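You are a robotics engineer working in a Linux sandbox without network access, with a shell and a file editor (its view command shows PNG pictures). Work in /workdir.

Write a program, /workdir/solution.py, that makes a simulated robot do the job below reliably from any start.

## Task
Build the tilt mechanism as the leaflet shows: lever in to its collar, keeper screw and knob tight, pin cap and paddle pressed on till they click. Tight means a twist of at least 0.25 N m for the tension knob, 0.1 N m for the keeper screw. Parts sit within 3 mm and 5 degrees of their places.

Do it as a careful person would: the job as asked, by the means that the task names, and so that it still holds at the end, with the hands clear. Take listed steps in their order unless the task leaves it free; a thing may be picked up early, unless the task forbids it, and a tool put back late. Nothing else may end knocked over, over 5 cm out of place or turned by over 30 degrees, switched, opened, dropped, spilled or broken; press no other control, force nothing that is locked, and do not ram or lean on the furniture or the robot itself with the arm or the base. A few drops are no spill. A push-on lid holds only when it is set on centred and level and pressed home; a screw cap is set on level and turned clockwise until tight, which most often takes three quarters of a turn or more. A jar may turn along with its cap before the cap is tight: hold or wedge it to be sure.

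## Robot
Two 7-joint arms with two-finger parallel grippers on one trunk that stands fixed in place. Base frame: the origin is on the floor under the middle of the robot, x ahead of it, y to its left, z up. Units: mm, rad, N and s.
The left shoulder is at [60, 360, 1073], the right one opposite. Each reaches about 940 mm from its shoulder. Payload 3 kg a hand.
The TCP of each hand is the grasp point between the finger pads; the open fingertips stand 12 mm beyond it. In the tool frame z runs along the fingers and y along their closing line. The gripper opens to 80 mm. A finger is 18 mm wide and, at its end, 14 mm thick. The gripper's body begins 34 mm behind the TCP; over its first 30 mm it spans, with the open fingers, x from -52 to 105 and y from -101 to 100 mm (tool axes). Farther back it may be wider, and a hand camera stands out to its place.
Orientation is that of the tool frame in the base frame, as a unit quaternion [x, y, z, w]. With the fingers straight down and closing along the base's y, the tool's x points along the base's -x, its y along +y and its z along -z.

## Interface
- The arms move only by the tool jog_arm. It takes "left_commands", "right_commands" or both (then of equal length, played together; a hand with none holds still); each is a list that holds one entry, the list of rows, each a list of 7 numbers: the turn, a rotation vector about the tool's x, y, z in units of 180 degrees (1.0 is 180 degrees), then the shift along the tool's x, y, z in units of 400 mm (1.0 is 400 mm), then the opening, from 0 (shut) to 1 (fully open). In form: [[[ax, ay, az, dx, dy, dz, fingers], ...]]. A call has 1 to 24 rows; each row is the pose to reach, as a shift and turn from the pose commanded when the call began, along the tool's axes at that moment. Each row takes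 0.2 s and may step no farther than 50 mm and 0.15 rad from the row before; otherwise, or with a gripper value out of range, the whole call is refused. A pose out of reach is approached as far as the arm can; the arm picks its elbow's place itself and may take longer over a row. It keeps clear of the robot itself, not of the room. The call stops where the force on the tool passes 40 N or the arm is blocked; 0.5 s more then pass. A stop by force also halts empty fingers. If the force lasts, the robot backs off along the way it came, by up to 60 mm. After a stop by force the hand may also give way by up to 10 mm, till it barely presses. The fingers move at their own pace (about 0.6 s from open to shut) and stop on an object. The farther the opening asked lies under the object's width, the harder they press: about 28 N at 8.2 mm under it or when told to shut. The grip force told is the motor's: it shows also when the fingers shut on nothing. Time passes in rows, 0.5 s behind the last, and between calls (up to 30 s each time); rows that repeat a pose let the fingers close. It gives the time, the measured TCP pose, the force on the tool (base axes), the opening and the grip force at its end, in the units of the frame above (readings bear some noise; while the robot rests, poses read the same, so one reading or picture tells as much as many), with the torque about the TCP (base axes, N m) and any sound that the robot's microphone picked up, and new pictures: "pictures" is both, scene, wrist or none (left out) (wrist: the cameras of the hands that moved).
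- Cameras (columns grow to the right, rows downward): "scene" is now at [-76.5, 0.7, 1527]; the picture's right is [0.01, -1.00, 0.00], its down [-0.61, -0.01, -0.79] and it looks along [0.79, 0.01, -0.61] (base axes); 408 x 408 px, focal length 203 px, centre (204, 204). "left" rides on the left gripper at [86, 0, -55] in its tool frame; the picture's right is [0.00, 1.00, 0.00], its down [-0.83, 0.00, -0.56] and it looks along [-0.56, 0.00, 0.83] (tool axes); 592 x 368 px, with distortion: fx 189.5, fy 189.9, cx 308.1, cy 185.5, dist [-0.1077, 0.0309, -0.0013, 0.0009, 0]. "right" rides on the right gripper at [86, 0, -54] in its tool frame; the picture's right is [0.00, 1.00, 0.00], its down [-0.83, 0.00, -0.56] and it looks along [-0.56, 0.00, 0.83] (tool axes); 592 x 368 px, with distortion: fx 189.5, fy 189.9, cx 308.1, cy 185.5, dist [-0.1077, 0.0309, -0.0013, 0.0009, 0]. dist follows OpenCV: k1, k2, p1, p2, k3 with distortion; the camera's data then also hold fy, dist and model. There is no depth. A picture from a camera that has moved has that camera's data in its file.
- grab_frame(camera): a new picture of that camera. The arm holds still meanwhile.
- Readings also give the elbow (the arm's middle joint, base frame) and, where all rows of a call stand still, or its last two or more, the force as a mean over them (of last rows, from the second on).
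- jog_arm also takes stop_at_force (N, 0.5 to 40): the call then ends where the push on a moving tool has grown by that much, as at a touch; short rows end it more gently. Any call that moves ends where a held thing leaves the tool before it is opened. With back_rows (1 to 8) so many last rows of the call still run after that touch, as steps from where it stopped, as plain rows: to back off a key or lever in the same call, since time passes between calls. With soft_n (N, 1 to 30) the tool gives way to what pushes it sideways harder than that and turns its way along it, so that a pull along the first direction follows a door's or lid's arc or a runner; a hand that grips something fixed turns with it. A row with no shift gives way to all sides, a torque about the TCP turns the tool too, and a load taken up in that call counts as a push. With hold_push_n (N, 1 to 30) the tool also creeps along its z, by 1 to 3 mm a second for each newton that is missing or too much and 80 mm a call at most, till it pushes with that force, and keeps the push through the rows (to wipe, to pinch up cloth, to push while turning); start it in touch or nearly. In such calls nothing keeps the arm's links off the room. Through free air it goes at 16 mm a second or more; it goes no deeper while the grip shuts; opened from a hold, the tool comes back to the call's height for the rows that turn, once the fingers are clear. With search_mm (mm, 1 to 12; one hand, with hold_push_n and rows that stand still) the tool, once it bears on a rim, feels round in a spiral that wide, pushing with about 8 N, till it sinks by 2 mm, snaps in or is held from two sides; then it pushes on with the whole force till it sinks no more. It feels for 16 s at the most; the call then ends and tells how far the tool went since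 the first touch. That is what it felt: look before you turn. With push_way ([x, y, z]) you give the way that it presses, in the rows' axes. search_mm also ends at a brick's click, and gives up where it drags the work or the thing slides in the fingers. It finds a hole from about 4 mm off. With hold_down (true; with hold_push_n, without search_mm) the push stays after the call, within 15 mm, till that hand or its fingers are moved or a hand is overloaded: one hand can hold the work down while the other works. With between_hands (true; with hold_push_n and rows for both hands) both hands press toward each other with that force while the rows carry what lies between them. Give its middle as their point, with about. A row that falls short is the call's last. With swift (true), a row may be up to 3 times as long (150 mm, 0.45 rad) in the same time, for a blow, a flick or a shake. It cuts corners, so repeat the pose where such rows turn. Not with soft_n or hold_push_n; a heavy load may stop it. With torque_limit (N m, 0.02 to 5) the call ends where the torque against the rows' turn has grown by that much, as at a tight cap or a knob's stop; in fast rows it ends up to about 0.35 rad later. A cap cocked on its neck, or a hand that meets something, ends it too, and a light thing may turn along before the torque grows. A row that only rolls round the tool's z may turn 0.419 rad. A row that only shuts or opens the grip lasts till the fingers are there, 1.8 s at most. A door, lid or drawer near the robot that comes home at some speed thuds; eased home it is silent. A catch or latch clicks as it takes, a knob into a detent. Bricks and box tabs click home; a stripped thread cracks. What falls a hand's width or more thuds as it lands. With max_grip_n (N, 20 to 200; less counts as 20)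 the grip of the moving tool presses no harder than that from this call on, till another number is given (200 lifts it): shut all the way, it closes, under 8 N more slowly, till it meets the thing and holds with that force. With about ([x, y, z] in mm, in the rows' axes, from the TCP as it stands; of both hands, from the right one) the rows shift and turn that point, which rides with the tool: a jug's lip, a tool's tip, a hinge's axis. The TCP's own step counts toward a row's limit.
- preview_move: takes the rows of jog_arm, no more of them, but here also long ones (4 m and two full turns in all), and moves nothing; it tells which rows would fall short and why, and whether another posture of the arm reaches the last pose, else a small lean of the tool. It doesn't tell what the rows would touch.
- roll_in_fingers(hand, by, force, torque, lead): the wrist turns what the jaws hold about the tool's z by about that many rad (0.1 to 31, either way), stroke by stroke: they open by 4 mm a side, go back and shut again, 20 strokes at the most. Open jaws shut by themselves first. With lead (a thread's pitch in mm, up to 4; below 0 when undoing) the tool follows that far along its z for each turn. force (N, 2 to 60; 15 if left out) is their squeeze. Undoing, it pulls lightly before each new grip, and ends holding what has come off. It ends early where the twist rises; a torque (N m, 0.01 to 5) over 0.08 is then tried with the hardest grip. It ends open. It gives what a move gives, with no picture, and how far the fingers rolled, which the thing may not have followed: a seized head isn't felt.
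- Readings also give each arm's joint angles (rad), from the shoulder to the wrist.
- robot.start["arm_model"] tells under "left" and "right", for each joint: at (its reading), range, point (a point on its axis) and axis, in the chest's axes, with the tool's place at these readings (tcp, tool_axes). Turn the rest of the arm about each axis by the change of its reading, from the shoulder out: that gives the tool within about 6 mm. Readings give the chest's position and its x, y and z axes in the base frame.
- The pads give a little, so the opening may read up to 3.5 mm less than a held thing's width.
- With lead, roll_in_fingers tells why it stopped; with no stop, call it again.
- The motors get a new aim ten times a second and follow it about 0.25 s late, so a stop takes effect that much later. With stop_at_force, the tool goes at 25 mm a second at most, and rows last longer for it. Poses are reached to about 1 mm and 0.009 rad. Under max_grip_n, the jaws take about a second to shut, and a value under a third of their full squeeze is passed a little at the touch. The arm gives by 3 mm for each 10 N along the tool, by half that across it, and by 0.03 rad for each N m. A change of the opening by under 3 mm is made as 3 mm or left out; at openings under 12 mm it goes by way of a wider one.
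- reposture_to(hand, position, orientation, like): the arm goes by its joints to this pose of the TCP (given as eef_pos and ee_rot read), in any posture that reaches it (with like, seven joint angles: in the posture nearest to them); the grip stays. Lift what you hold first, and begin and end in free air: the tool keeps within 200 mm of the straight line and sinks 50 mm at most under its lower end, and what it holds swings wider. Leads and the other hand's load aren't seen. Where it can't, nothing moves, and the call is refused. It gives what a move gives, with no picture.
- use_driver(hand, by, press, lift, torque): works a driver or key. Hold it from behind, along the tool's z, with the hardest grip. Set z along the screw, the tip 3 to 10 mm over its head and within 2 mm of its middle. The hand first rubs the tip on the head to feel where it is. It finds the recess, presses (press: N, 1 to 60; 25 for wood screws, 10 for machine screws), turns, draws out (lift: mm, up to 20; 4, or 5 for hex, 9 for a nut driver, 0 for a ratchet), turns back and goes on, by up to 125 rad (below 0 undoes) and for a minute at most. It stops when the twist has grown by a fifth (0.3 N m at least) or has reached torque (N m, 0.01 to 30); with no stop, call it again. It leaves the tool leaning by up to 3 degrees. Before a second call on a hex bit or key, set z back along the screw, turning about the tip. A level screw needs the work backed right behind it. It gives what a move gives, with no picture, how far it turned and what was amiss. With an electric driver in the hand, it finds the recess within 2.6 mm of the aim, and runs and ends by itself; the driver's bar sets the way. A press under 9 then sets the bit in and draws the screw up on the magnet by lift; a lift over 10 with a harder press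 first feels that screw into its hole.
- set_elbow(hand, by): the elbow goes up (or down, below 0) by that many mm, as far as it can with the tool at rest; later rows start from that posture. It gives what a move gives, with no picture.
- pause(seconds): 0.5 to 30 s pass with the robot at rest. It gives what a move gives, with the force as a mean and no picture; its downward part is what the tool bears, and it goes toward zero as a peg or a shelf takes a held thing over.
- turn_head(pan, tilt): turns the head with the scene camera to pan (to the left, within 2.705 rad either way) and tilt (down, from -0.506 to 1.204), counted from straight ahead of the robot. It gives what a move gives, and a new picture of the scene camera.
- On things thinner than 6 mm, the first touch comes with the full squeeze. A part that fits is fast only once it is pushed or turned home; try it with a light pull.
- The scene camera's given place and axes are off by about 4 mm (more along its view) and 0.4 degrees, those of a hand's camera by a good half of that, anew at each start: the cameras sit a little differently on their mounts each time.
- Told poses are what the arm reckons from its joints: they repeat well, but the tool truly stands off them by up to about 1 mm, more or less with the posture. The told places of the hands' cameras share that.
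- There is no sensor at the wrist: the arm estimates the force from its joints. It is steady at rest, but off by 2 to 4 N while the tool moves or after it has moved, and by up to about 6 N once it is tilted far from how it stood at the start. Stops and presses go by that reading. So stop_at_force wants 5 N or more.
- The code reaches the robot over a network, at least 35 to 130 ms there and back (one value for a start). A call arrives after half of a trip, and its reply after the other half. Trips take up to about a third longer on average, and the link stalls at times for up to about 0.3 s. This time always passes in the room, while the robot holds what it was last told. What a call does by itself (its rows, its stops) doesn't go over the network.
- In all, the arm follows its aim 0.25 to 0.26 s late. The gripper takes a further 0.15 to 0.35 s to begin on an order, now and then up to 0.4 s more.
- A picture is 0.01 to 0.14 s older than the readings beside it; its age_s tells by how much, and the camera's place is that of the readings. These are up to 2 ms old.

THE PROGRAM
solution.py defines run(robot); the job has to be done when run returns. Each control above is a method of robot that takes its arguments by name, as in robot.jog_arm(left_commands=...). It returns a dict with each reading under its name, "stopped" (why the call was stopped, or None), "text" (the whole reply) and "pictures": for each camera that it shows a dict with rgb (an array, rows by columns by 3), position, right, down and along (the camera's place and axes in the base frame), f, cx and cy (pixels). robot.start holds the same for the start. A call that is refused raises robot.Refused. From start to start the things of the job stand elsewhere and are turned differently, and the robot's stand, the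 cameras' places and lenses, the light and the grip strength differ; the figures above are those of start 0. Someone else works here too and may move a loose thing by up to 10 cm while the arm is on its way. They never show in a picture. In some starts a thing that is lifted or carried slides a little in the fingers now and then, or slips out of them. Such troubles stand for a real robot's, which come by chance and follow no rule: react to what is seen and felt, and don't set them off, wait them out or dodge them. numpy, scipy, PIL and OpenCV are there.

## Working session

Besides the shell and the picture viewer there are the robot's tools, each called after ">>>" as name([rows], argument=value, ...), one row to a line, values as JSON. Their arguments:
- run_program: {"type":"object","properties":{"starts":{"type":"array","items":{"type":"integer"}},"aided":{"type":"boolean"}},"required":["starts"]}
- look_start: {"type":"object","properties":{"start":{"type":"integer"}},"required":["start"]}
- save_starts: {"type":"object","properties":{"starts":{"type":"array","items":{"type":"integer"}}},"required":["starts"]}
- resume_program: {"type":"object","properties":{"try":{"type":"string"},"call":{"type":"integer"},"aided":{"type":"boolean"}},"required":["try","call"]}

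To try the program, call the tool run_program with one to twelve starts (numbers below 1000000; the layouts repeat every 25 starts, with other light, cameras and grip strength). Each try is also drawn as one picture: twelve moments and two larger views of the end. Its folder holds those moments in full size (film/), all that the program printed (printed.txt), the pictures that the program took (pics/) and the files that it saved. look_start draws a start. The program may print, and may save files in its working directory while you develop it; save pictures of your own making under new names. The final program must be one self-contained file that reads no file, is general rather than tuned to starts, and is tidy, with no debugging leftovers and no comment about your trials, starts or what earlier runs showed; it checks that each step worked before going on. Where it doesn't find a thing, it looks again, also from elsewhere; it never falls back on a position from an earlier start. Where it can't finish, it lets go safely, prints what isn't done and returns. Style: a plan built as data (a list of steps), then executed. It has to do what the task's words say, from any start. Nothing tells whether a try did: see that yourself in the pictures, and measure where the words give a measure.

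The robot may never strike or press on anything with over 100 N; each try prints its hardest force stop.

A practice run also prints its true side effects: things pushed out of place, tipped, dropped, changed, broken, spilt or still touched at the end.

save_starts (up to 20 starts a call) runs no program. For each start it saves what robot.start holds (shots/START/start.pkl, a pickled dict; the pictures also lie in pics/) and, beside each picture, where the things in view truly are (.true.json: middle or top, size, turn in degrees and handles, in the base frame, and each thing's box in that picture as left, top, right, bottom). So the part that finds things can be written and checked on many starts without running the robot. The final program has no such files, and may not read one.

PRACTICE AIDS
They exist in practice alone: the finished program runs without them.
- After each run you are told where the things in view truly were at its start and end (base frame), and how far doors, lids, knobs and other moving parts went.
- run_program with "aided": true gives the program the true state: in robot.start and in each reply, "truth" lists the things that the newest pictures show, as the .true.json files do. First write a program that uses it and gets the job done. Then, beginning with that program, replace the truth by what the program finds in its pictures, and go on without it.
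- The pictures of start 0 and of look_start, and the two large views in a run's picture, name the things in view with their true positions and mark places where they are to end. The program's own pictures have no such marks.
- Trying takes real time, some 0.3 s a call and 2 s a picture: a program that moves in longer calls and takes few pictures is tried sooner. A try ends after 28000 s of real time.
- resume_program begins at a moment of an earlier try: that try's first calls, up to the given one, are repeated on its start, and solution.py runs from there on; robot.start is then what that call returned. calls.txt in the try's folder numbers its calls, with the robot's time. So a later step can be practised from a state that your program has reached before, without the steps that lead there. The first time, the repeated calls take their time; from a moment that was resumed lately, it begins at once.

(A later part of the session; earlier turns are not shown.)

```bash
cd /workdir && cat src/e_bench.py src/f_sight.py src/g_moves.py
```

```text
# ---------------------------------------------------------------- the bench: where things are, and the ways between them

class Bench:
    """What is known of the table, and motions that keep clear of it."""

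    def __init__(self, robot):
        self.hands = self.left, self.right = Hand(robot, "left"), Hand(robot, "right")
        self.left.other, self.right.other = self.right, self.left
        self.poses = {}  # the board and the loose things
        self.mounted = {}  # the parts on the plate, in its frame
        self.tumbled = set()  # the parts that may have fallen
        self.watcher = None  # the hand that last measured the plate
        self.driver_home = None

    @property
    def board(self):
        return self.poses["board"]

    def hand_for(self, name):
        return getattr(self, PARTS[name].hand)

    def pose(self, name):
        for hand in self.hands:
            if hand.held == name:
                return hand.pose @ inv(hand.grip.pose)
        return self.poses["plate"] @ self.mounted[name] if name in self.mounted else self.poses[name]

    def middle(self, name):
        return apply(self.pose(name), SHAPES[name].middle)

    def seat(self, name):
        if name == "paddle":
            return self.pose("lever") @ inv(SEATS["lever"]) @ SEATS[name]
        return self.poses["plate"] @ SEATS[name]

    def things(self, *but):
        names = [*self.poses, *self.mounted, *(hand.held for hand in self.hands if hand.held)]
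        return [(SHAPES[name], self.pose(name)) for name in names if name not in but]

    def points(self, *but):
        return np.vstack([apply(pose, shape.cloud) for shape, pose in self.things(*but)])

    def cloud(self, hand, *but):
        """Points on everything that the hand must not meet."""
        other = hand.other
        arm = other.arm.links(other.joints[None])[0][:, None] + 75 * unit(np.indices((3, 3, 3)).reshape(3, -1).T - 1)
        return np.vstack([self.points(hand.held, *but), apply(other.pose, other.shape().cloud), arm.reshape(-1, 3)])

    def headroom(self, shape, pose):
        corners = apply(pose, shape.corners)
        return (corners[:, 2] - floor(self.board, corners, 1.5)).min()

    def room(self, hand, tool, cloud):
        """The room around a hand and its load."""
        bodies = [(hand.shape(), tool)] + ([(SHAPES[hand.held], tool @ inv(hand.grip.pose))] if hand.held else [])
        return min(min(gap(*body, cloud), self.headroom(*body)) for body in bodies)

    def rate(self, hand, ways, opening, cloud, costs=0, tight=1.0):
        """The index and the cost of the best of several ways, each a list of poses of the tool."""
        shape, best, least = hand.shape(min(opening, 80)), None, np.inf
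        costs = np.zeros(len(ways)) + costs
        open_ways = [i for i, way in enumerate(ways) if all(self.headroom(shape, tool) > 0.3 for tool in way)]
        if not open_ways:
            return best, least
        strain, joints = hand.arm.strain([ways[i][end] for end in (0, -1) for i in open_ways])
        costs = costs[open_ways] + strain.reshape(2, -1).max(0)
        costs += [3 * sum(apart(tool, pose) < 10 for pose in hand.barred for tool in ways[i]) for i in open_ways]
        links = hand.arm.links(joints[:len(open_ways)])
        for k in np.argsort(costs):
            if costs[k] - 0.3 >= least:
                break
            over = links[k][links[k][:, 0] > 460]
            if (over[:, 2] < BOARD + 75).any() or norm(cloud[::3, None] - links[k][-3:]).min() < 75:
                continue
            gaps = []
            for tool in ways[open_ways[k]]:
                gaps.append(gap(shape, tool, cloud))
                if gaps[-1] < tight:
                    break
            cost = costs[k] + 4 / (min(gaps) + 1) - 0.01 * np.mean(gaps) if min(gaps) >= tight else np.inf
            if cost < least:
                best, least = open_ways[k], cost
        return best, least

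    def path(self, hand, start, goal, joints, cloud):
        """Rows that rise as far as is needed to pass over things, and the last joints; None if there is no way."""
        ends = [(pose[:3, 3], self.room(hand, pose, cloud) - 1.5) for pose in (start, goal)]
        wanted = lambda pose: min(20, *(room + 0.1 * norm(pose[:3, 3] - end) for end, room in ends))
        needed = lambda pose: min(6, *(room + 0.03 * norm(pose[:3, 3] - end) - 1 for end, room in ends))
        raised = lambda pose, z: shift(0, 0, max(z - pose[2, 3], 0)) @ pose
        least = min(start[2, 3], goal[2, 3])
        if not hand.held and norm(goal[:2, 3] - start[:2, 3]) > 60:
            least = max(least, OVERHEAD + 15)
        best, most = None, -np.inf
        for back, z in itertools.product((0, 60), least + np.arange(0, 330, 22)):
            away, near = start @ shift(0, 0, -back), goal @ shift(0, 0, -back)
            across, last = hand.sweep(raised(away, z), raised(near, z), joints)
            if last is None:
                continue
            poses = hand.route([away, raised(away, z)], 20, start=start) + across + hand.route([near, goal], 20, start=across[-1])
            spare = np.inf
            for pose in poses:
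                room = self.room(hand, pose, cloud)
                spare = min(spare, room - wanted(pose)) if room >= needed(pose) else -np.inf
                if spare <= most + 1:
                    break
            else:
                best, most = (poses, last), spare
            if most >= -1:
                break
        return best

    def follow(self, hand, poses, cloud):
        """Runs through rows: quickly in the open, and slowly and by feel where they near something."""
        low = lambda pose: apply(pose, hand.shape().corners)[:, 2].min() < OVERHEAD
        rooms = [self.room(hand, pose, cloud) for pose in [hand.aim, *poses]]
        close = [min(before, after) < 18 or (low(b) and b[2, 3] < a[2, 3] - 1)
                 for before, after, a, b in zip(rooms, rooms[1:], [hand.aim, *poses], poses)]
        for careful, run in itertools.groupby(zip(close, poses), key=lambda pair: pair[0]):
            rows = [pose for _, pose in run]
            reply = hand.rows(rows, **({"stop_at_force": 12} if careful else {}))
            if reply["stopped"] or hand.short_of(rows[-1]):
                hand.barred.append(poses[-1])
                raise Trouble(f"the {hand.name} hand did not get through: {reply['stopped'] or 'out of reach'}")

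    def journey(self, hand, goal, cloud):
        """The rows to the goal, if need be by way of a step aside or of an easy posture."""
        direct = self.path(hand, hand.aim, goal, hand.joints, cloud)
        if direct:
            return direct[0]
        easy = [shift(620, self.board[1, 3] + 260 * hand.side, 1000) @ turn(Z, roll) @ DOWN for roll in (0, 90, -90)]
        for via in [shift(step) @ hand.aim for step in (-100 * X, 100 * Z)] + easy:
            first = self.path(hand, hand.aim, via, hand.joints, cloud)
            second = first and self.path(hand, via, goal, first[1], cloud)
            if second:
                return first[0] + second[0]
        hand.barred.append(goal)
        raise Trouble(f"the {hand.name} hand has no free way")

    def travel(self, hand, goal, opening=None):
        """Goes to the goal and ends there with the given opening."""
        opening, cloud = hand.asked if opening is None else opening, self.cloud(hand)
        hand.fingers(min(hand.asked, opening))
        self.follow(hand, self.journey(hand, goal, cloud), cloud)
        hand.fingers(opening)

    def park(self, hand):
        if not hand.held and hand.miss(parked(hand)) > 20:
            self.travel(hand, parked(hand))


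OVERHEAD = BOARD + 86  # no loose thing reaches above this


def parked(hand):
    return shift(470, 420 * hand.side, 1040) @ DOWN


def gap(shape, pose, cloud):
    """The room between a shape and the cloud, up to 40 mm."""
    near = apply(inv(pose), cloud)
    near = near[((near > shape.corners.min(0) - 40) & (near < shape.corners.max(0) + 40)).all(1)]
    return min(shape.distance(near).min(), 40) if len(near) else 40


# ---------------------------------------------------------------- looking

def view(bench, hand, points, distance, earlier=(), *unhidden):
    """A picture of the points from a free side on which little hides them, and on which no earlier one was taken."""
    bench.park(hand.other)
    target, points = (points.min(0) + points.max(0)) / 2, points[::len(points) // 40 + 1]
    blockers = [(shape, inv(pose)) for shape, pose in bench.things(*unhidden)]
    tools, costs = [], []
    for azimuth, tilt, farther in itertools.product(range(-120, 121, 20), (0, -11, -22, 12), (1, 1.35)):
        tool = turn(Z, azimuth) @ turn(Y, tilt) @ DOWN
        camera = tool @ hand.lens
        eye = target - camera[:3, 2] * distance * farther
        hidden = np.any([shape.hides(apply(back, points), apply(back, eye), 0) for shape, back in blockers], 0)
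        repeats = sum(ramp(angle(eye - target, shot.camera[:3, 3] - target), 35, 15) for shot in earlier)
        tools.append(shift(eye - camera[:3, 3]) @ tool)
        costs.append(8 * hidden.mean() + 5 * repeats + abs(tilt) / 30 + 3 * (farther - 1) + apart(tools[-1], hand.aim) / 200)
    best, _ = bench.rate(hand, [[tool] for tool in tools], 80, bench.cloud(hand), costs, 15)
    if best is None:
        raise Trouble(f"the {hand.name} hand has no place to look from")
    bench.travel(hand, tools[best], 80)
    return hand.look()


def views(bench, hand, name, pose, count, earlier=()):
    """Pictures of a part from several sides."""
    shots = list(earlier)
    for _ in range(count):
        shots.append(view(bench, hand, apply(pose, SHAPES[name].cloud), 125 + 0.45 * SHAPES[name].size.max(), shots, name))
    return shots


def looker(bench, name, point):
    """The hand to look at a point with: the part's own, unless the point lies well on the other side."""
    hand = bench.hand_for(name)
    return hand if (point[1] - bench.board[1, 3]) * hand.side > -120 else hand.other


def levelled(bench, name, pose):
    """The pose set flat on the board or the table, if it is nearly so."""
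    axis, middle = pose[:3, 2], apply(pose, SHAPES[name].middle)
    for slope, _ in PARTS[name].rests:
        level = unit(axis * (1, 1, 0) + 1e-6 * X) * np.cos(np.radians(slope)) + Z * np.sin(np.radians(slope))
        flat = about(pose, middle, swing(axis, level))
        for height in (BOARD, TABLE):
            if angle(axis, level) < 6 and abs(grounded(name, flat, height) - flat)[2, 3] < 2.5:
                return grounded(name, flat, height)
    return pose


def confirm(bench, name, pose):
    """Looks closely at where a loose part is thought to be, and notes its pose if it is there."""
    middle = apply(pose, SHAPES[name].middle)
    evidence = Evidence(views(bench, looker(bench, name, middle), name, pose, 2), bench.board, bench.things(name))
    fits = [evidence.examine(name, pose)]
    if fits[0].support < 0.4 or name == "screw":
        fits += evidence.search(name, middle, 20 + 0.6 * SHAPES[name].size.max(), name in bench.tumbled)
    found = max(fits, key=lambda f: f.support)
    if found.support > 0.25:
        bench.poses[name] = levelled(bench, name, found.pose)
    return found.support > 0.25


def locate(bench, name):
    """Makes sure where a loose part lies: looks where it was last seen, then around there, then all over the table."""
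    last = bench.poses.pop(name, None)
    if last is not None and confirm(bench, name, last):
        return
    start = apply(bench.board, (0, 400 * bench.hand_for(name).side, 0)) if last is None else apply(last, SHAPES[name].middle)
    centres = sorted(apply(bench.board, list(itertools.product((-120, 70), range(-450, 451, 180), [0]))), key=lambda c: norm(c - start))
    patch = np.array(list(itertools.product((-60, 0, 60), (-60, 0, 60), [5])))
    for centre in [start * (1, 1, 0) + BOARD * Z] + centres:
        shots = []
        for _ in range(2):
            shots.append(view(bench, looker(bench, name, centre), centre + patch, 200, shots))
        fits = Evidence(shots, bench.board, bench.things()).search(name, centre, 120 + SHAPES[name].size.max() / 2, name in bench.tumbled)
        for found in distinct(name, fits)[:2]:
            if found.support > 0.2 and confirm(bench, name, found.pose):
                return
    bench.tumbled.add(name)
    raise Trouble(f"the {name} is not to be found")


def distinct(name, fits):
    """The fits that are not at the place of a better one."""
    middles = [apply(found.pose, SHAPES[name].middle) for found in fits]
    return [found for i, found in enumerate(fits) if all(norm(middles[i] - other) > 20 for other in middles[:i])]


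def fit_plate(bench, pose, shots, slack, reaches):
    """Fits the plate, with what is on it, near the pose."""
    blockers = bench.things("plate", *bench.mounted) + [(SHAPES[name], pose @ seat) for name, seat in bench.mounted.items()]
    found = fit(SHAPES["plate"], pose, shots, (slack, slack, 1, 0, 0, slack / 2), reaches, blockers, pose)
    found.pose = grounded("plate", found.pose, BOARD)
    return found


def sight_plate(bench, hand, shots=()):
    """Measures the plate anew; if it is not where it was, looks for it around there."""
    plate = bench.poses["plate"]
    shots = list(shots) or views(bench, hand, "plate", plate, 1)
    found = fit_plate(bench, plate, shots, 2, (4, 3, 2, 1.5))
    if found.support < 0.3:
        shots = views(bench, hand, "plate", plate, 2, shots)
        evidence = Evidence(shots, bench.board, bench.things("plate", *bench.mounted))
        poses = [plate] + [found.pose for found in evidence.search("plate", plate[:3, 3], 260)]
        found = max((fit_plate(bench, pose, shots, 6, (8, 6, 4, 3, 2, 1.5)) for pose in poses), key=lambda f: f.support)
        if found.support < 0.22:
            raise Trouble("the plate is not to be found")
    bench.poses["plate"], bench.watcher = found.pose, hand


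def check_load(bench, hand, shot):
    """Measures how the part lies in the fingers."""
    name = hand.held
    slack = (1, 0.3, 1.5, 1, 2, 0.1) if name == "screwdriver" else (1, 0.1, 0.5, 0.2, 3 if name == "screw" else 0.4, 0.2)
    found = fit(SHAPES[name], bench.pose(name), [shot], slack, (6, 4, 3, 2, 1.5) if name == "screwdriver" else (4, 3, 2, 1.5),
                bench.things(name), hand.pose)
    hand.grip = replace(hand.grip, pose=inv(found.pose) @ hand.pose)


def check_seat(bench, hand, name):
    """Looks whether a part is where it was put on the plate, and returns its pose there; if not, it counts as loose."""
    shots = []
    for _ in range(3):
        shots = views(bench, hand, name, bench.pose(name), 1, shots)
        sight_plate(bench, hand, shots)
        put = bench.pose(name)
        found = fit(SHAPES[name], put, shots, (2, 2, 2, 2, 2, 2), (5, 4, 3, 2, 1.5), bench.things(name))
        off = norm(apply(found.pose, SHAPES[name].middle) - bench.middle(name))
        if found.support > 0.15 and off < 3.5 and angle(found.pose[:3, 2], put[:3, 2]) < 9:
            return inv(bench.poses["plate"]) @ found.pose
    del bench.mounted[name]
    bench.poses[name] = found.pose
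    bench.tumbled.add(name)
    raise Trouble(f"the {name} is not in its seat")


def survey(bench):
    """Looks over the table with both hands, and finds the board and the parts."""
    shots = []
    for hand, places in ((bench.left, ((630, 170), (740, 200), (750, 440), (630, 460))),
                         (bench.right, ((630, -70), (740, -100), (750, -340), (630, -360)))):
        hand.fingers(80)
        own = [hand.look()]
        for x, y in places:
            hand.line(shift(x, y, 925) @ turn(Y, 12 * (x > 700)) @ DOWN)
            own.append(hand.look())
        hand.line(parked(hand))
        find_pads(hand, own[:3])
        calibrate(hand, own)
        shots += own
    board = find_board(shots)
    if board.support < 0.15:
        raise Trouble("the parts board is not to be found")
    bench.poses = {"board": board.pose, "surroundings": board.pose}
    ground = apply(board.pose, list(itertools.product(range(-160, 161, 10), range(-430, 431, 10), [0])))
    for hand in bench.hands:
        colours = [shot.sample(shot.smooth, shot.project(ground[shot.sees(ground)])) for shot in shots if shot.hand is hand]
        hand.wood = np.median(np.vstack(colours), 0)
    for name in PARTS:
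        found = Evidence(shots, bench.board, bench.things()).search(name, bench.board[:3, 3], 999)[0]
        if found.support > 0.15:
            bench.poses[name] = levelled(bench, name, found.pose)


def calibrate_cameras(bench):
    for hand in bench.hands[::-1]:
        shots = views(bench, hand, "plate", bench.poses["plate"], 4)
        sight_plate(bench, hand, shots)
        bench.poses["plate"] = grounded("plate", calibrate(hand, shots, bench.poses["plate"]), BOARD)


# ---------------------------------------------------------------- choosing grips, picking up and setting down

@dataclass
class Place:
    """Where a part is taken or let go."""
    pose: np.ndarray
    shifts: np.ndarray  # from that pose to where the part comes from, in the base frame
    play: float  # how much wider than the part the fingers stand
    rated: dict = field(default_factory=dict)


@dataclass
class Move:
    cost: float
    hand: Hand
    name: str
    grip: Grip
    source: np.ndarray  # the part's pose, turned as the grip wants it
    target: Place


def on_floor(pose):
    return Place(pose, np.outer((0, 20, 50), Z), 12)


def in_seat(bench, name):
    seat, way = bench.seat(name), np.array(PARTS[name].way, float)
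    return Place(seat, np.linspace(way[-1], way[0], 3) @ seat[:3, :3].T, 8)


def access(bench, hand, name, grip, place, cloud):
    """The cost of having a part in the grip at the place, and its pose there with the best of its turns."""
    if (hand, grip) not in place.rated:
        poses = [place.pose @ spin for spin in PARTS[name].turns]
        ways = [[shift(step) @ pose @ grip.pose for step in place.shifts] for pose in poses]
        ways = [[way[0], way[0] @ shift(0, 0, -40), *way[1:]] for way in ways]
        best, cost = bench.rate(hand, ways, grip.width + place.play, cloud)
        place.rated[hand, grip] = cost, None if best is None else poses[best]
    return place.rated[hand, grip]


def transfer(bench, hands, name, source, target, rough, gone=()):
    """The cheapest move of a part from one place to another if the things named in gone were away, or None."""
    loose = bench.points(name, "plate", "board", *bench.mounted, *gone)
    if min(gap(SHAPES[name], shift(step) @ target.pose, loose) for step in target.shifts) < 2 and source.pose is not target.pose:
        return None
    cloud, best = bench.points(name, *gone), None
    for grip, hand in itertools.product(sorted(PARTS[name].grips, key=lambda g: g.cost), hands):
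        if (best and best.cost < grip.cost + 1.5) or (grip.rough and not rough):
            continue
        cost = grip.cost
        for place in sorted((source, target), key=lambda p: -len(p.rated)):
            cost += access(bench, hand, name, grip, place, cloud)[0] if cost < np.inf else 0
        if cost < (best.cost if best else np.inf):
            best = Move(cost, hand, name, grip, source.rated[hand, grip][1], target)
    return best


def free_places(bench, name):
    """Poses in which a part can stand free and away from the work; roomy, near ones on its hand's side come first."""
    shape, rest = SHAPES[name], resting(name, *PARTS[name].rests[0])
    spots = apply(bench.board, list(itertools.product(range(-150, 61, 10), range(-550, 551, 10), [0])))
    spots[:, 2] = floor(bench.board, spots)
    cloud, radius = bench.points(name), np.ptp(apply(rest, shape.corners), axis=0)[:2].min() / 2
    room = np.minimum(cKDTree(cloud[:, :2]).query(spots[:, :2])[0], np.abs(beyond(bench.board, spots)) + 15) - radius
    across = np.maximum(-bench.hand_for(name).side * spots[:, 1] + spots[:, 0] - 760, 0)
    merit = np.minimum(room, 70) - 0.08 * norm(spots - bench.middle(name)) - 0.5 * across
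    merit[(room < 24) | (norm(spots - (bench.board @ WORK)[:3, 3]) < 190 + radius)] = -np.inf
    for _ in range(6):
        if merit.max() == -np.inf:
            return
        spot = spots[merit.argmax()]
        merit[norm(spots - spot) < 60] = -np.inf
        for yaw in range(0, 360, 30):
            pose = shift(spot) @ turn(Z, yaw) @ rest
            if gap(shape, pose, cloud) > 15 and np.ptp(floor(bench.board, apply(pose, shape.corners), -4)) == 0:
                yield yaw, pose


def stopover(bench, name, onward=None, gone=()):
    """A move of a part to a free place, from which its own hand gets it to the onward place; or None."""
    part, own, source = PARTS[name], bench.hand_for(name), on_floor(bench.poses[name])
    cloud, moves = bench.points(name, *gone), []
    for place, hands, rough in [(source, bench.hands, True)] + [(onward, [own], False)] * bool(onward):
        if all(access(bench, hand, name, grip, place, cloud)[0] == np.inf
               for hand in hands for grip in part.grips if rough or not grip.rough):
            return None
    for tip, (yaw, pose) in itertools.product((0, 32, 45), free_places(bench, name)):
        if (moves and tip) or len(moves) > 5 or (yaw and not tip and part.spin < 180 and part.rests[0] == UPRIGHT):
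            continue
        tipped = about(pose, apply(pose, SHAPES[name].middle), turn(pose[:3, 1], tip))
        target = on_floor(grounded(name, tipped, lowest(name, pose) + 0.22 * tip))
        move = transfer(bench, [own, own.other], name, source, target, True, gone)
        second = move and transfer(bench, [own], name, on_floor(pose), onward or on_floor(pose), False, gone)
        if second:
            moves.append(replace(move, cost=move.cost + second.cost))
    return min(moves, key=lambda move: move.cost, default=None)


def pick(bench, move):
    """Looks once more from right above, takes the part and lifts it."""
    hand, name, grip = move.hand, move.name, move.grip
    bench.park(hand.other)
    bench.travel(hand, shift(0, 0, 50) @ move.source @ grip.pose, grip.width + 12)
    shot, blockers = hand.look(), bench.things(name)
    found = fit(SHAPES[name], move.source, [shot], (2, 2, 0.1, 0.1, 0.1, 2), blockers=blockers)
    if Evidence([shot], bench.board, blockers).weigh(name, found).support < 0.1:
        raise Trouble(f"the {name} is no longer where it was")
    bench.poses[name], tool = found.pose, found.pose @ grip.pose
    hand.feel(shift(0, 0, 40) @ tool, shift(0, 0, 8) @ tool, step=5)
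    hand.feel(tool)
    arrived = norm(hand.pose[:3, 3] - tool[:3, 3]) < 2.5
    if arrived:
        hand.fingers(PARTS[name].squeeze)
    if not (arrived and hand.bears(grip)):
        hand.barred.append(tool)
        hand.fingers(grip.width + 12)
        hand.feel(shift(0, 0, 50) @ hand.aim, force=12, step=5)
        raise Trouble(f"the {hand.name} hand did not get hold of the {name}")
    x, _, z = (inv(tool) @ hand.pose)[:3, 3]
    hand.held, hand.move, hand.grip = name, replace(move, source=found.pose), replace(grip, pose=grip.pose @ shift(x, 0, z))
    del bench.poses[name]
    hand.line(shift(0, 0, 25) @ hand.aim, step=6)
    if not hand.bears(grip):
        raise Trouble(f"the {name} did not stay in the {hand.name} hand")


def approach(bench, hand, place):
    """Carries the load to where its way into the place begins; returns the turn that it has there."""
    cost, pose = access(bench, hand, hand.held, hand.move.grip, replace(place, rated={}), bench.cloud(hand))
    if cost == np.inf:
        raise Trouble(f"there is no room to place the {hand.held}")
    bench.travel(hand, shift(place.shifts[-1]) @ pose @ hand.grip.pose)
    return inv(place.pose) @ pose


def let_go(hand):
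    hand.fingers(hand.grip.width + 8)
    hand.held = hand.grip = None
    hand.feel(hand.aim @ shift(0, 0, -45), force=12, step=5)


def set_down(bench, hand, place):
    name = hand.held
    spin = approach(bench, hand, replace(place, shifts=place.shifts[:2]))
    check_load(bench, hand, hand.look())
    hand.feel(shift(0, 0, -4) @ place.pose @ spin @ hand.grip.pose, force=10 if name == "plate" else 5)
    bench.poses[name] = levelled(bench, name, grounded(name, bench.pose(name), lowest(name, place.pose)))
    let_go(hand)


def movable(bench, *but):
    return [name for name in ("stop", "housing", "cap", "spring", "sleeve", "knob", "keeper", "screw", "paddle")
            if name in bench.poses and name not in but]


def next_move(bench, name, target, hands, gone=()):
    """The move that takes a part to the target, else one that brings it to a better place first; or None."""
    pose = bench.poses[name]
    direct = target and transfer(bench, hands, name, on_floor(pose), replace(target, rated={}), False, gone)
    leans = PARTS[name].rests[0] == UPRIGHT and 6 < angle(pose[:3, 2], Z) < 45
    if direct and not leans:
        return direct
    return stopover(bench, name, target and replace(target, rated={}), gone) or direct


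def fetch(bench, name, target=None, hands=(), waiting=()):
    """Takes a part in a grip that suits the target or, without one, some free place; returns the move.

    Where no grip does, the part or its neighbours are moved first.
    """
    for _ in range(6):
        locate(bench, name)
        move = next_move(bench, name, target, hands)
        if move:
            pick(bench, move)
            if not target or move.target.pose is target.pose:
                return move
            set_down(bench, move.hand, move.target)
            continue
        ends = [bench.middle(name)] + ([target.pose[:3, 3]] if target else [])
        others = sorted(movable(bench, name, *waiting), key=lambda other: norm(bench.middle(other) - ends).min())[:4]
        blocker = next((other for i, other in enumerate(others) if next_move(bench, name, target, hands, others[:i + 1])), None)
        if not blocker:
            break
        set_aside(bench, blocker, (name, *waiting))
    raise Trouble(f"there is no way to take the {name}")


def set_aside(bench, name, waiting=()):
    move = fetch(bench, name, waiting=waiting)
    set_down(bench, move.hand, move.target)
```

```bash
cd /workdir && cat src/h_steps.py; cat dev/logx.py dev/ls.py dev/lg.sh dev/tr.py dev/build.sh
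```

```text
# ---------------------------------------------------------------- the steps

DRIVER = "screwdriver"
NUDGES = [np.zeros(3)] * 2 + [apply(turn(Z, degrees), (size, 0, 0)) for size, degrees in
                              ((1, 0), (1, 180), (1, 90), (1, 270), (2, 45), (2, 225), (2, 135), (2, 315))]
# The screwdriver's pose as it passes from hand to hand, and the left hand's grips from behind.
MEETING = frame((0, 1, 1), (620, -120, 900))
FROM_BEHIND = grips(177, 33, (0,), (0, 180))
# Where the left hand holds against the push of the right one.
BACKINGS = {"cap": SEATS["pin"] @ shift(0, 0, 91.5), "paddle": frame(Y, (LEVER_HOLE[0], 33, 36))}


def clear_ground(bench, poses):
    """Moves aside what stands where the plate is to come."""
    for name in movable(bench):
        if min(gap(SHAPES["plate"], pose, apply(bench.pose(name), SHAPES[name].cloud)) for pose in poses) < 9:
            set_aside(bench, name)


def draw_plate(bench):
    """Hooks the shut fingers behind the nearer cheek and draws the plate toward the robot."""
    plate = bench.poses["plate"]
    toward = -np.sign(plate[0, 1]) * plate[:3, 1]
    pull = toward * np.clip(plate[0, 3] - 790, 30, 90)
    clear_ground(bench, [shift(share * pull) @ plate for share in (0.5, 1)])
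    hooks = [shift(10 * toward) @ plate @ shift(-5, 0, 52) @ turn(Z, 90 * np.sign(plate[0, 1])) @ turn(Y, pitch) @ DOWN
             for pitch in (-15, -22, -29)]
    rated = [(*bench.rate(hand, [[hook, shift(0, 0, 40) @ hook] for hook in hooks], 0, bench.points()), hand) for hand in bench.hands]
    best, _, hand = min(rated, key=lambda r: r[1])
    if best is None:
        raise Trouble("the plate is out of reach")
    bench.park(hand.other)
    bench.travel(hand, shift(0, 0, 40) @ hooks[best], 0)
    if not hand.feel(hooks[best], step=4):
        hand.feel(shift(pull + 10 * toward + 14 * Z) @ hooks[best], force=30, step=5)
    hand.feel(shift(-6 * toward) @ hand.aim, shift(0, 0, 40) @ hand.aim, force=15, step=5)


def bring_plate(bench):
    work = bench.board @ WORK
    clear_ground(bench, [work])
    if "plate" not in bench.poses:
        locate(bench, "plate")
    if apart(bench.poses["plate"], work) > 6:
        if not transfer(bench, bench.hands, "plate", on_floor(bench.poses["plate"]), on_floor(work), False, movable(bench)):
            draw_plate(bench)
            withdraw(bench)
            survey(bench)  # the board may have slid along
        hand = fetch(bench, "plate", on_floor(work), bench.hands).hand
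        set_down(bench, hand, on_floor(work))
    sight_plate(bench, bench.left)
    if apart(bench.poses["plate"], work) > 10:
        raise Trouble("the plate is not at the place for the work")


def bring(bench, name):
    """Fetches a part and holds it before its seat; returns the turn that it has there."""
    hand = bench.hand_for(name)
    if bench.watcher is not hand:
        sight_plate(bench, hand)
    fetch(bench, name, in_seat(bench, name), [hand])
    return approach(bench, hand, in_seat(bench, name))


def take_aim(bench, hand):
    """Measures the load and, where enough of it shows, the plate in one picture."""
    shot = hand.look()
    shot.blockers.append((hand.other.shape(), hand.other.pose))
    check_load(bench, hand, shot)
    found = fit_plate(bench, bench.poses["plate"], [shot], 1.5, (4, 3, 2, 1.5))
    if found.support > 0.3 and found.count > 100:
        bench.poses["plate"] = found.pose


def insert(bench, hand, spin):
    """Slides the load into its seat by feel; where it bears on something, tries a little to the sides."""
    name, part = hand.held, PARTS[hand.held]
    take_aim(bench, hand)
    seat, way = bench.seat(name), np.array(part.way, float)
    at = lambda point: seat @ shift(point) @ spin @ hand.grip.pose
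    hand.feel(at(way[0]))
    depth = way[0, 2]
    for count, nudge in enumerate(NUDGES):
        ahead = [(*way[np.abs(way[:, 2] - depth).argmin(), :2], depth), *way[way[:, 2] < depth], way[-1] - 3 * Z]
        hand.feel(*(at(point + nudge) for point in ahead), force=9 if count else 6)
        if not hand.bears(hand.grip):
            raise Trouble(f"the {name} has left the fingers")
        depth = (inv(seat) @ bench.pose(name))[2, 3]
        if depth - way[-1, 2] <= part.home:
            bench.mounted[name] = inv(bench.poses["plate"]) @ seat @ shift(way[-1])
            return
        hand.line(shift(3 * seat[:3, 2]) @ hand.aim, step=3)
        depth += 3
    hand.feel(shift((way[0, 2] - depth) * seat[:3, 2]) @ hand.aim, force=20, step=4)
    raise Trouble(f"the {name} does not go in")


def mount(bench, name):
    hand = bench.hand_for(name)
    if name not in bench.mounted:
        insert(bench, hand, bring(bench, name))
        let_go(hand)
    check_seat(bench, hand, name)


def touch(bench, hand, spot):
    """Sets the shut fingertips against a spot whose z points out of it; returns the force read before the touch."""
    pitches = [(pitch, spin) for pitch in (-28, -40, -55, 40, 55) for spin in range(0, 360, 15)]
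    tips = [turn(Z, spin) @ turn(Y, pitch) @ DOWN @ shift(9.2 * np.sign(pitch), 0, -12.4) for pitch, spin in pitches]
    ways = [[spot @ shift(0, 0, out) @ tip for out in (4, 10, 20)] for tip in tips]
    best, _ = bench.rate(hand, ways, 0, bench.cloud(hand), [abs(pitch) / 15 for pitch, _ in pitches], 0)
    if best is None:
        raise Trouble(f"the {hand.name} hand has no room to press")
    bench.travel(hand, ways[best][-1], 0)
    hand.feel(ways[best][0], step=4)
    idle = hand.force
    if not hand.feel(spot @ shift(0, 0, -8) @ tips[best], force=5, step=1):
        raise Trouble(f"the {hand.name} hand felt nothing to press on")
    return idle


def clicked(bench):
    return any("snap" in sound or "click" in sound for hand in bench.hands for sound in hand.sounds)


def squeeze(bench, idles):
    """Presses with both hands across the plate, equally hard and harder step by step, till it clicks; then eases off."""
    left, right = bench.hands
    ways, starts = [-hand.side * bench.poses["plate"][:3, 1] for hand in bench.hands], [hand.aim for hand in bench.hands]
    for force in (8, 14, 20, 25, 29, 33, 36, 42, 50):
        goals = [shift(way * np.clip((force + (hand.force - idle) @ way) / 2.4, 0, 6)) @ hand.aim
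                 for hand, way, idle in zip(bench.hands, ways, idles)]
        reply = left.rows([blend(left.aim, goals[0], 0.5), goals[0]], partner=[blend(right.aim, goals[1], 0.5), goals[1]])
        if clicked(bench) or reply["stopped"]:
            break
    eased = [[blend(hand.aim, shift(-12 * way) @ start, share) for share in np.linspace(0, 1, 9)[1:]]
             for hand, way, start in zip(bench.hands, ways, starts)]
    left.rows(eased[0], partner=eased[1])


def press_on(bench, name):
    """The right hand pushes a part on till it clicks, while the left one holds against it."""
    left, right = bench.hands
    if name == "paddle" and name not in bench.mounted:
        bench.mounted["lever"] = check_seat(bench, right, "lever")
    spin = None if name in bench.mounted else bring(bench, name)
    if spin is not None:
        left.sounds, right.sounds = [], []
    if not clicked(bench):
        idle = touch(bench, left, bench.poses["plate"] @ BACKINGS[name])
        if spin is not None:
            insert(bench, right, spin)
            let_go(right)
        if not clicked(bench):
            squeeze(bench, (idle, touch(bench, right, bench.pose(name) @ shift(0, 0, SHAPES[name].size[2] + 2))))
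        left.feel(shift(15 * bench.poses["plate"][:3, 1]) @ left.aim, force=15, step=5)
    check_seat(bench, right, name)
    if not clicked(bench):
        raise Trouble(f"the {name} has not clicked")


def screw_on_knob(bench):
    """Sets the knob on the stud and turns it till it is down and tight."""
    hand = bench.left
    if "knob" in bench.mounted:
        grip, place = PARTS["knob"].grips[0], on_floor(bench.pose("knob"))
        cost, pose = access(bench, hand, "knob", grip, place, bench.cloud(hand, "knob"))
        if cost == np.inf:
            raise Trouble("there is no room to turn the knob")
        bench.travel(hand, shift(0, 0, 50) @ pose @ grip.pose, grip.width + 12)
        hand.feel(pose @ grip.pose, step=4)
    else:
        insert(bench, hand, bring(bench, "knob"))
        grip, hand.held, hand.grip = hand.grip, None, None
    to_go = lambda: (inv(bench.seat("knob")) @ hand.pose @ inv(grip.pose))[2, 3]
    tight = False
    while not tight and to_go() > -4:
        by = np.clip((to_go() + 4.5) / 1.5 * 2 * np.pi, 3, 31)
        before, stopped = to_go(), hand.work("roll_in_fingers", by=by, force=30, torque=0.4, lead=1.5)["stopped"]
        tight = "twist" in (stopped or "")
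        if before - to_go() < 0.2:
            break
    down = to_go() < 2.5
    if tight and not down:
        hand.work("roll_in_fingers", by=-3, force=30, torque=1, lead=-1.5)
    bench.mounted["knob"] = SEATS["knob"] @ shift(0, 0, 0 if down else to_go())
    hand.asked = 0
    hand.fingers(grip.width + 10)
    hand.feel(shift(0, 0, 45) @ hand.aim, force=12, step=5)
    check_seat(bench, hand, "knob")
    if not (tight and down):
        raise Trouble("the knob is not down and tight")


def hand_over(bench, giver, choices):
    """Passes the screwdriver to the other hand, which takes it in one of the given grips."""
    taker = giver.other
    bench.park(taker)
    bench.travel(giver, MEETING @ giver.grip.pose)
    shots = [giver.look()]
    check_load(bench, giver, shots[0])
    ways = [[bench.pose(DRIVER) @ grip.pose @ shift(0, 0, -out) for out in (0, 25, 55)] for grip in choices]
    best, _ = bench.rate(taker, ways, 50, bench.cloud(taker))
    if best is None:
        raise Trouble("there is no room to pass the screwdriver")
    bench.travel(taker, ways[best][-1], 50)
    shots.append(taker.look())
    shots[1].blockers.append((giver.shape(), giver.pose))
    pose = fit(SHAPES[DRIVER], bench.pose(DRIVER), shots, (1.5, 1.5, 1.5, 1, 1, 1)).pose
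    if not taker.feel(pose @ choices[best].pose, force=8, step=5):
        taker.fingers(0)
    if not taker.bears(choices[best]):
        taker.fingers(50)
        taker.feel(ways[best][-1], force=15, step=5)
        raise Trouble(f"the {taker.name} hand did not get hold of the screwdriver")
    taker.held, taker.move, taker.grip = DRIVER, replace(giver.move, grip=choices[best]), choices[best]
    giver.grip = replace(giver.grip, width=42)
    let_go(giver)
    giver.line(giver.aim @ shift(0, 0, -50), step=15)
    bench.park(giver)


def pick_driver(bench):
    locate(bench, DRIVER)
    pose = bench.poses[DRIVER]
    if bench.driver_home is None:
        bench.driver_home = pose
    move = transfer(bench, [bench.right], DRIVER, on_floor(pose), on_floor(pose), False)
    if move:
        return pick(bench, move)
    fetch(bench, DRIVER, on_floor(bench.driver_home), [bench.right])


def take_driver(bench):
    """Ends with the screwdriver held from behind by the left hand."""
    if bench.left.held != DRIVER:
        if bench.right.held != DRIVER:
            pick_driver(bench)
        hand_over(bench, bench.right, FROM_BEHIND)
        check_load(bench, bench.left, bench.left.look())


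def drive_screw(bench):
    """Turns the keeper screw in till it is down and tight."""
    take_driver(bench)
    hand = bench.left
    head = lambda: bench.pose("screw") @ shift(0, 0, SHAPES["screw"].size[2])
    spin = approach(bench, hand, Place(head(), np.outer((6, 30), Z), 0))
    for height in (8, 5):
        take_aim(bench, hand)
        if hand.feel(shift(0, 0, height) @ head() @ spin @ hand.grip.pose, step=3):
            hand.line(shift(0, 0, 5) @ hand.aim, step=3)
    stopped = None
    for _ in range(6):
        reply = hand.work("use_driver", by=60, press=10, lift=4, torque=0.3)
        sunk = min(0.2 * reply.get("turned", 0), (bench.mounted["screw"] - SEATS["screw"])[2, 3])
        bench.mounted["screw"], stopped = shift(0, 0, -sunk) @ bench.mounted["screw"], reply["stopped"]
        if stopped:
            break
    down = (inv(bench.seat("screw")) @ bench.pose(DRIVER))[2, 3] < SHAPES["screw"].size[2] + 2.5
    hand.feel(shift(0, 0, 30) @ hand.aim, force=15, step=4)
    if not ("twist" in (stopped or "") and down):
        raise Trouble(f"the keeper screw is not down and tight ({stopped})")
    bench.mounted["screw"] = SEATS["screw"]


def return_driver(bench):
    home = bench.driver_home
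    if bench.left.held == DRIVER:
        hand_over(bench, bench.left, PARTS[DRIVER].grips)
    if bench.right.held != DRIVER:
        pick_driver(bench)
    set_down(bench, bench.right, on_floor(home))
    locate(bench, DRIVER)
    if apart(bench.poses[DRIVER] @ turn(Z, -heading(inv(home) @ bench.poses[DRIVER])), home) > 20:
        raise Trouble("the screwdriver is not back in its place")


def withdraw(bench):
    for hand in bench.hands:
        bench.park(hand)


# ---------------------------------------------------------------- the plan

PLAN = [
    ("find the parts", survey),
    ("bring the plate within reach of both hands", bring_plate),
    ("calibrate the hand cameras on the plate", calibrate_cameras),
    ("set the rubber stop on its peg", mount, "stop"),
    ("lower the housing between the cheeks", mount, "housing"),
    ("push the pivot pin through", mount, "pin"),
    ("press the pin cap on", press_on, "cap"),
    ("set the spring over the stud", mount, "spring"),
    ("set the sleeve over the spring", mount, "sleeve"),
    ("lay the washer on the spring", mount, "washer"),
    ("screw the tension knob on tight", screw_on_knob),
    ("push the lever in to its collar", mount, "lever"),
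    ("set the keeper over the lever", mount, "keeper"),
    ("set the keeper screw in its hole", mount, "screw"),
    ("tighten the keeper screw", drive_screw),
    ("put the screwdriver back", return_driver),
    ("press the paddle on", press_on, "paddle"),
    ("stand the gas lift in the socket", mount, "gas lift"),
    ("take the hands away", withdraw),
]
TRIES = 5


def recover(bench):
    """After a trouble: notes what the hands have lost, and sets down what they still hold, except the screwdriver."""
    bench.watcher = None
    for hand in bench.hands:
        name = hand.held
        if name and not hand.bears(hand.grip):
            bench.poses[name] = grounded(name, bench.pose(name), BOARD)
            bench.tumbled.add(name)
            hand.held = hand.grip = None
        elif name == "plate":
            set_down(bench, hand, on_floor(bench.board @ WORK))
        elif name and name != DRIVER:
            cloud, poses = bench.cloud(hand), itertools.chain([hand.move.source], (pose for _, pose in free_places(bench, name)))
            place = next((p for p in map(on_floor, poses) if access(bench, hand, name, hand.move.grip, p, cloud)[0] < np.inf), None)
            if place is None:
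                raise Trouble(f"there is no place to set the {name} down")
            set_down(bench, hand, place)


def carry_out(bench, action, *arguments):
    """Does one step, recovering and trying again after a trouble; tells whether it is done."""
    for attempt in range(TRIES):
        try:
            if attempt:
                recover(bench)
            action(bench, *arguments)
            return True
        except Trouble as trouble:
            print(f"  trouble: {trouble}")
    return False


def run(robot):
    bench = Bench(robot)
    for index, (title, *step) in enumerate(PLAN):
        print(title)
        if not carry_out(bench, *step):
            if "board" in bench.poses:
                carry_out(bench, recover)
                if any(hand.held == DRIVER for hand in bench.hands):
                    carry_out(bench, return_driver)
                carry_out(bench, withdraw)
            print("Not done: " + "; ".join(title for title, *_ in PLAN[index:]))
            return
    print("The tilt mechanism is built.")


# ================================================================ DEV LOGGER (not part of the final program)
import pickle, os, json, time, traceback, sys
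_NAMES={'mechanism plate':'plate','rubber stop':'stop','rocker housing':'housing','pivot pin':'pin','tension spring':'spring','spring sleeve':'sleeve','spring washer':'washer','height lever':'lever','lever keeper':'keeper','short gas lift':'gas lift','pin cap':'cap','tension knob':'knob','height paddle':'paddle','cross screwdriver':'screwdriver','keeper screw':'screw'}
class _D: calls=0; pics=0; clock=0; truth={}; fresh=set(); f=None; bench=None; shots=[]; step=0
def _log(*a):
    if _D.f is None: _D.f=open('log.txt','a',buffering=1)
    _D.f.write('%4d %6.1f '%(_D.calls,_D.clock)+' '.join(str(x) for x in a)+'\n')
def _r(v,n=1): return np.round(np.asarray(v,float),n).tolist()
def _where(): return '>'.join(f.name for f in traceback.extract_stack()[:-2] if not f.name.startswith(('_','<')) and f.name not in('run','carry_out','call','rows','line','main','wrapper'))[-70:]
def _err(name,pose):
    t=_D.truth.get(name)
    if t is None: return 'notruth'
    e=apply(pose,SHAPES[name].middle)-np.array(t['centre'])
    s='err%s'%_r(e)
    if name in('plate','housing','keeper'): s+=' dyaw %.1f'%((heading(pose)-t['yaw']-(-90 if name=='keeper' else 90)+180)%360-180)
    return s+(' tilt %.0f'%t.get('tilt',0))+('' if name in _D.fresh else ' STALE')
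def _rel(name):
    t,p=_D.truth.get(name),_D.truth.get('plate')
    if not t or not p: return ''
    P=shift(p['centre'][0],p['centre'][1],749)@turn(Z,p['yaw']+90)
    return 'true-in-plate %s want %s'%(_r(apply(inv(P),t['centre'])),_r(apply(SEATS[name],SHAPES[name].middle)) if name in SEATS else '')
_call=Hand.call
def _call2(self,control,**a):
    try: reply=_call(self,control,**a)
    finally: _D.calls+=1
    _D.clock=reply.get('clock',0)
    opts={k:(len(v[0]) if k.endswith('commands') else v) for k,v in a.items()}
    extra=[l for l in reply['text'].splitlines() if l.startswith('heard')] if control=='jog_arm' else [l for l in reply['text'].splitlines() if not l.startswith(('left_','right_','chest','head ','clock'))]
    _log(self.name[0],control[:4],str(opts).replace('_commands','').replace("'",'').replace('stop_at_force','saf'),'p',_r(self.pose[:3,3]),'z',_r(self.pose[:3,2],2),'F',_r(self.force),'op %.1f'%self.opening,
         'q',_r(self.joints,1),'STOP:'+str(reply['stopped']) if reply['stopped'] else '',extra or '',_where())
    return reply
Hand.call=_call2
_track=Hand.track
def _track2(self,poses,stopped):
    _track(self,poses,stopped)
    if apart(poses[0],poses[-1])>.01:
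        with open('track.txt','a') as f: f.write(json.dumps([_D.calls,self.name,bool(stopped),self.held,_r((poses[-1]-poses[-2])[:3,3],2),_r((self.pose-poses[-1])[:3,3],2),_r(rotvec(self.pose@inv(poses[-1])),2),_r(self.force),_r(self.doubt,2),round(apart(poses[0],poses[-1]),1)])+'\n')
Hand.track=_track2
def _look(self):
    reply=self.robot.grab_frame(camera=self.name); _D.calls+=1; _D.pics+=1; _D.clock=reply.get('clock',_D.clock)
    _D.fresh=set()
    for x in reply.get('truth') or []:
        n=_NAMES.get(x['name'],x['name']); _D.truth[n]=x; _D.fresh.add(n)
    pic=reply['pictures'][self.name]; shot=Shot(pic,self); shot.no=_D.calls; B=_D.bench
    os.makedirs('shots',exist_ok=True)
    pickle.dump(dict(pic={**pic,'rgb':cv2.imencode('.png',np.asarray(pic['rgb'],np.uint8))[1]},hand=self.name,truth=dict(_D.truth),fresh=_D.fresh,state=_state(B)),open('shots/%04d.pkl'%_D.calls,'wb'))
    _log(self.name[0],'LOOK',_where())
    return shot
Hand.look=_look
def _state(B):
    return dict(poses=dict(B.poses),mounted=dict(B.mounted),tumbled=set(B.tumbled),watcher=B.watcher and B.watcher.name,driver_home=B.driver_home,calls=_D.calls,step=_D.step,truth=dict(_D.truth),
        hands=[dict(mount=h.mount,wood=h.wood,held=h.held,grip=h.grip and dict(vars(h.grip)),sounds=list(h.sounds),barred=list(h.barred),aim=h.aim,asked=h.asked,doubt=h.doubt.copy(),move=h.move and (dict(vars(h.move.grip)),h.move.source),lens=h.lens,pose=h.pose,joints=h.joints,opening=h.opening) for h in B.hands])
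_fit=fit
def fit(shape,pose,shots,slack,*a,**k):
    f=_fit(shape,pose,shots,slack,*a,**k); who=sys._getframe(1).f_code.co_name
    if who not in('examine','<listcomp>','find_board'):
        n=next(n for n,s in SHAPES.items() if s is shape)
        _log('  FIT',who,n,'shots',[getattr(s,'no',0) for s in shots],'sup %.2f n %d'%(f.support,f.count),'moved',_r(apply(f.pose,shape.middle)-apply(pose,shape.middle)),'turned',_r(rotvec(f.pose@inv(pose))),_err(n,f.pose))
    return f
_exam=Evidence.examine
def _exam2(self,name,pose):
    f=_exam(self,name,pose)
    if sys._getframe(1).f_code.co_name=='confirm': _log('  EXAM',name,'sup %.2f n %d'%(f.support,f.count),_err(name,f.pose))
    return f
Evidence.examine=_exam2
_search=Evidence.search
def _search2(self,name,*a,**k):
    t=time.process_time(); fits=_search(self,name,*a,**k)
    _log('  SEARCH',name,' | '.join('%.2f %s'%(f.support,_err(name,f.pose)) for f in distinct(name,fits)[:3]),'cpu %.1f'%(time.process_time()-t))
    return fits
Evidence.search=_search2
_confirm=confirm
def confirm(B,name,pose):
    ok=_confirm(B,name,pose); _log('  CONFIRM',name,ok,_err(name,B.poses[name]) if ok else '', 'z',_r(B.poses[name][:3,2],2) if ok else ''); return ok
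_pick=pick
def pick(B,m):
    _log('  PICK',m.name,m.hand.name,'grip',PARTS[m.name].grips.index(m.grip),'cost %.1f'%m.cost,'to',_r(m.target.pose[:3,3])); return _pick(B,m)
_seat=check_seat
def check_seat(B,h,name):
    try: return _seat(B,h,name)
    finally: _log('  SEAT',name,name in B.mounted,_rel(name))
_insert=insert
def insert(B,h,spin):
    name=h.held
    try: return _insert(B,h,spin)
    finally: _log('  INSERTED',name,name in B.mounted,'in seat frame',_r((inv(B.seat(name))@h.pose@inv(h.grip.pose))[:3,3]))
_cal=calibrate
def calibrate(h,*a):
    p=_cal(h,*a); _log('  MOUNT',h.name,_r(h.mount,2),'' if p is None else _err('plate',p)); return p
_tinit=Trouble.__init__
def _tinit2(self,*a): _tinit(self,*a); _log('TROUBLE',*a,_where())
Trouble.__init__=_tinit2
_carry=carry_out
def carry_out(B,action,*a):
    _D.bench=B; _D.step=next((i for i,p in enumerate(PLAN) if p[1] is action and p[2:]==a),-1)
    _log('==== STEP',_D.step,action.__name__,*a,'cpu %.0f'%time.process_time())
    pickle.dump(_state(B),open('state%02d.pkl'%_D.step,'wb'))
    if _D.step>_CFG.get('until',99): raise SystemExit
    return _carry(B,action,*a)
_CFG=json.load(open('/workdir/tmp/cfg.json')) if os.path.exists('/workdir/tmp/cfg.json') else {}
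_binit=Bench.__init__
def _binit2(B,robot):
    if 'state' in _CFG:
        first=pickle.load(open(_CFG['start'],'rb'))
        for k in('arm_model','pictures'): robot.start[k]=first[k]
    else: pickle.dump({k:robot.start[k] for k in robot.start},open('start.pkl','wb'))
    _binit(B,robot); _D.bench=B
    for x in robot.start.get('truth') or []: _D.truth[_NAMES.get(x['name'],x['name'])]=x
    if 'state' in _CFG:
        s=pickle.load(open(_CFG['state'],'rb')); _D.calls=s['calls']; _D.truth=s['truth']
        B.poses,B.mounted,B.tumbled,B.driver_home=s['poses'],s['mounted'],s['tumbled'],s['driver_home']; B.watcher=s['watcher'] and getattr(B,s['watcher'])
        for h,d in zip(B.hands,s['hands']):
            for k in('mount','wood','held','sounds','barred','aim','asked','lens','doubt'): setattr(h,k,d[k])
            h.move=d['move'] and Move(0,h,h.held,Grip(**d['move'][0]),d['move'][1],None)
            h.grip=d['grip'] and Grip(**d['grip'])
Bench.__init__=_binit2
_run=run
def run(robot):
    global print
    real=print
    def print(*a):
        _log('PRINT',*a)
        if not any(a[0]==p[0] for p in PLAN): real(str(_D.step),*a)
    if 'state' in _CFG:
        k=pickle.load(open(_CFG['state'],'rb'))['step']
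        PLAN[:k]=[('skip',lambda b:None)]*k
    try: _run(robot)
    except SystemExit: real('until')
    except Exception:
        _log('CRASH',traceback.format_exc()); real('CRASH',traceback.format_exc()[-400:])
    _log('END cpu %.0f'%time.process_time())
"""exec(open('dev/ls.py').read()): L(run,call) -> Shot with .truth .state ; bench_at(run,call)"""
exec(open('/workdir/dev/base.py').read())
from PIL import Image
class FH:
    shapes={}; shape=Hand.shape
def L(run,call):
    d=pickle.load(open(f'/workdir/runs/{run}/shots/{call:04d}.pkl','rb'))
    hs=d['state']['hands'][d['hand']=='right']; h=FH(); h.name=d['hand']
    for k,v in hs.items(): setattr(h,k,v)
    pic=dict(d['pic']); pic['rgb']=cv2.imdecode(pic['rgb'],1)
    s=Shot(pic,h); s.truth,s.fresh,s.state,s.no=d['truth'],d['fresh'],d['state'],call
    return s
def calls(run): return [int(f[-8:-4]) for f in sorted(glob.glob(f'/workdir/runs/{run}/shots/*.pkl'))]
def bench_at(run,call=None,step=None):
    class Rb: start=pickle.load(open(f'/workdir/runs/{run}/start.pkl','rb'))
    B=Bench(Rb); s=L(run,call).state if call else pickle.load(open(f'/workdir/runs/{run}/state{step:02d}.pkl','rb'))
    B.poses,B.mounted,B.tumbled,B.driver_home=s['poses'],s['mounted'],s['tumbled'],s['driver_home']
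    for h,d in zip(B.hands,s['hands']):
        for k in('mount','wood','held','barred','aim','asked','lens','pose','joints','opening'): setattr(h,k,d[k])
        h.grip=d['grip'] and Grip(**d['grip'])
    return B
def TC(s,n): return np.array(s.truth[n]['centre'],float)
exec(open('/workdir/dev/offshot.py').read().split('def overlay')[1].join(['def overlay','']))
#!/bin/sh
# lg.sh RUN [from call] [to call] : compact log
awk -v a=${2:-0} -v b=${3:-99999} '$1>=a && $1<=b' /workdir/runs/$1/log.txt | sed 's/ q \[[^]]*\]//; s/jog_ //; s/{left: /{/; s/{right: /{/; s/the force on the tool changed by as much as was asked; the commanded pose now lies on the row.s line, as far along as the tool got/TOUCH/; s/stopped in row/row/; s/ (left hand)//; s/ (right hand)//; s/-0\.0,/0,/g; s/0\.0,/0,/g; s/, /,/g; s/  */ /g' | awk '{n=split($NF,p,">"); if(n>3){$NF=p[n-2]">"p[n-1]">"p[n]} print}' | cut -c1-${W:-230}
"""tr.py RUN names...: truth history (changes only)"""
import pickle,glob,sys,numpy as np
last={}
for f in sorted(glob.glob(f'/workdir/runs/{sys.argv[1]}/shots/*.pkl')):
    d=pickle.load(open(f,'rb')); out=[]
    for k in sys.argv[2:]:
        kk='mechanism parts board' if k=='board' else k
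        if kk in d['fresh']:
            t=d['truth'][kk]; v=np.array([*t['centre'],t['yaw'] if k in('plate','board','keeper','housing','paddle') else 0,t.get('tilt',0)])
            if k not in last or np.abs(v-last[k]).max()>1.5: out.append(f"{k} {v.astype(int).tolist()}"); last[k]=v
    if out: print(int(f[-8:-4]),*out)
#!/bin/sh
# build.sh [extra files]: concatenates src/*.py and the extras into solution.py
cd /workdir; cat src/*.py "$@" > solution.py; python3 -m py_compile solution.py
```

```bash
cd /workdir && ls runs | tail -12; grep -n "STEP\|TROUBLE" runs/028_start6/log.txt | cut -c1-200 | tail -40
```

```text
026_start7
026_start8
026_start9
027_start11
027_start19
027_start6
028_start1
028_start11
028_start19
028_start2
028_start3
028_start6
2:   0    0.0 ==== STEP 0 survey cpu 0
41:  20   17.6 ==== STEP 1 bring_plate cpu 13
58:  32   53.3 TROUBLE the left hand did not get through: stopped in row 4 (left hand): the force on the tool changed by as much as was asked; the commanded pose now lies on the row's line, as far alo
71:  40   64.9 ==== STEP 2 calibrate_cameras cpu 15
95:  58  103.9 ==== STEP 3 mount stop cpu 17
158: 104  190.0 ==== STEP 4 mount housing cpu 22
193: 127  234.5 ==== STEP 5 mount pin cpu 23
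231: 153  287.1 ==== STEP 6 press_on cap cpu 25
291: 200  389.0 ==== STEP 7 mount spring cpu 27
335: 230  447.5 ==== STEP 8 mount sleeve cpu 29
375: 258  511.1 ==== STEP 9 mount washer cpu 31
410: 280  551.9 ==== STEP 10 screw_on_knob cpu 33
427: 291  573.9 TROUBLE the left hand did not get hold of the knob screw_on_knob>bring>fetch>pick>pick
451: 307  607.3 TROUBLE the left hand did not get hold of the knob screw_on_knob>bring>fetch>pick>pick
548: 379  724.5 TROUBLE the knob is not to be found screw_on_knob>bring>fetch>locate
622: 431  968.5 ==== STEP 11 mount lever cpu 52
660: 456 1024.4 ==== STEP 12 mount keeper cpu 53
712: 486 1081.9 ==== STEP 13 mount screw cpu 57
778: 532 1169.0 TROUBLE the right hand did not get through: out of reach mount>bring>fetch>locate>view>travel>follow
902: 622 1328.2 TROUBLE the screw is not to be found mount>bring>fetch>locate
1020: 709 1489.3 TROUBLE the screw is not to be found mount>bring>fetch>locate
1178: 821 1694.0 TROUBLE the screw is not to be found mount>bring>fetch>locate
1320: 923 1884.2 TROUBLE the screw is not to be found mount>bring>fetch>locate
1322: 923 1884.2 ==== STEP -1 recover cpu 171
1323: 923 1884.2 ==== STEP 18 withdraw cpu 171
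```

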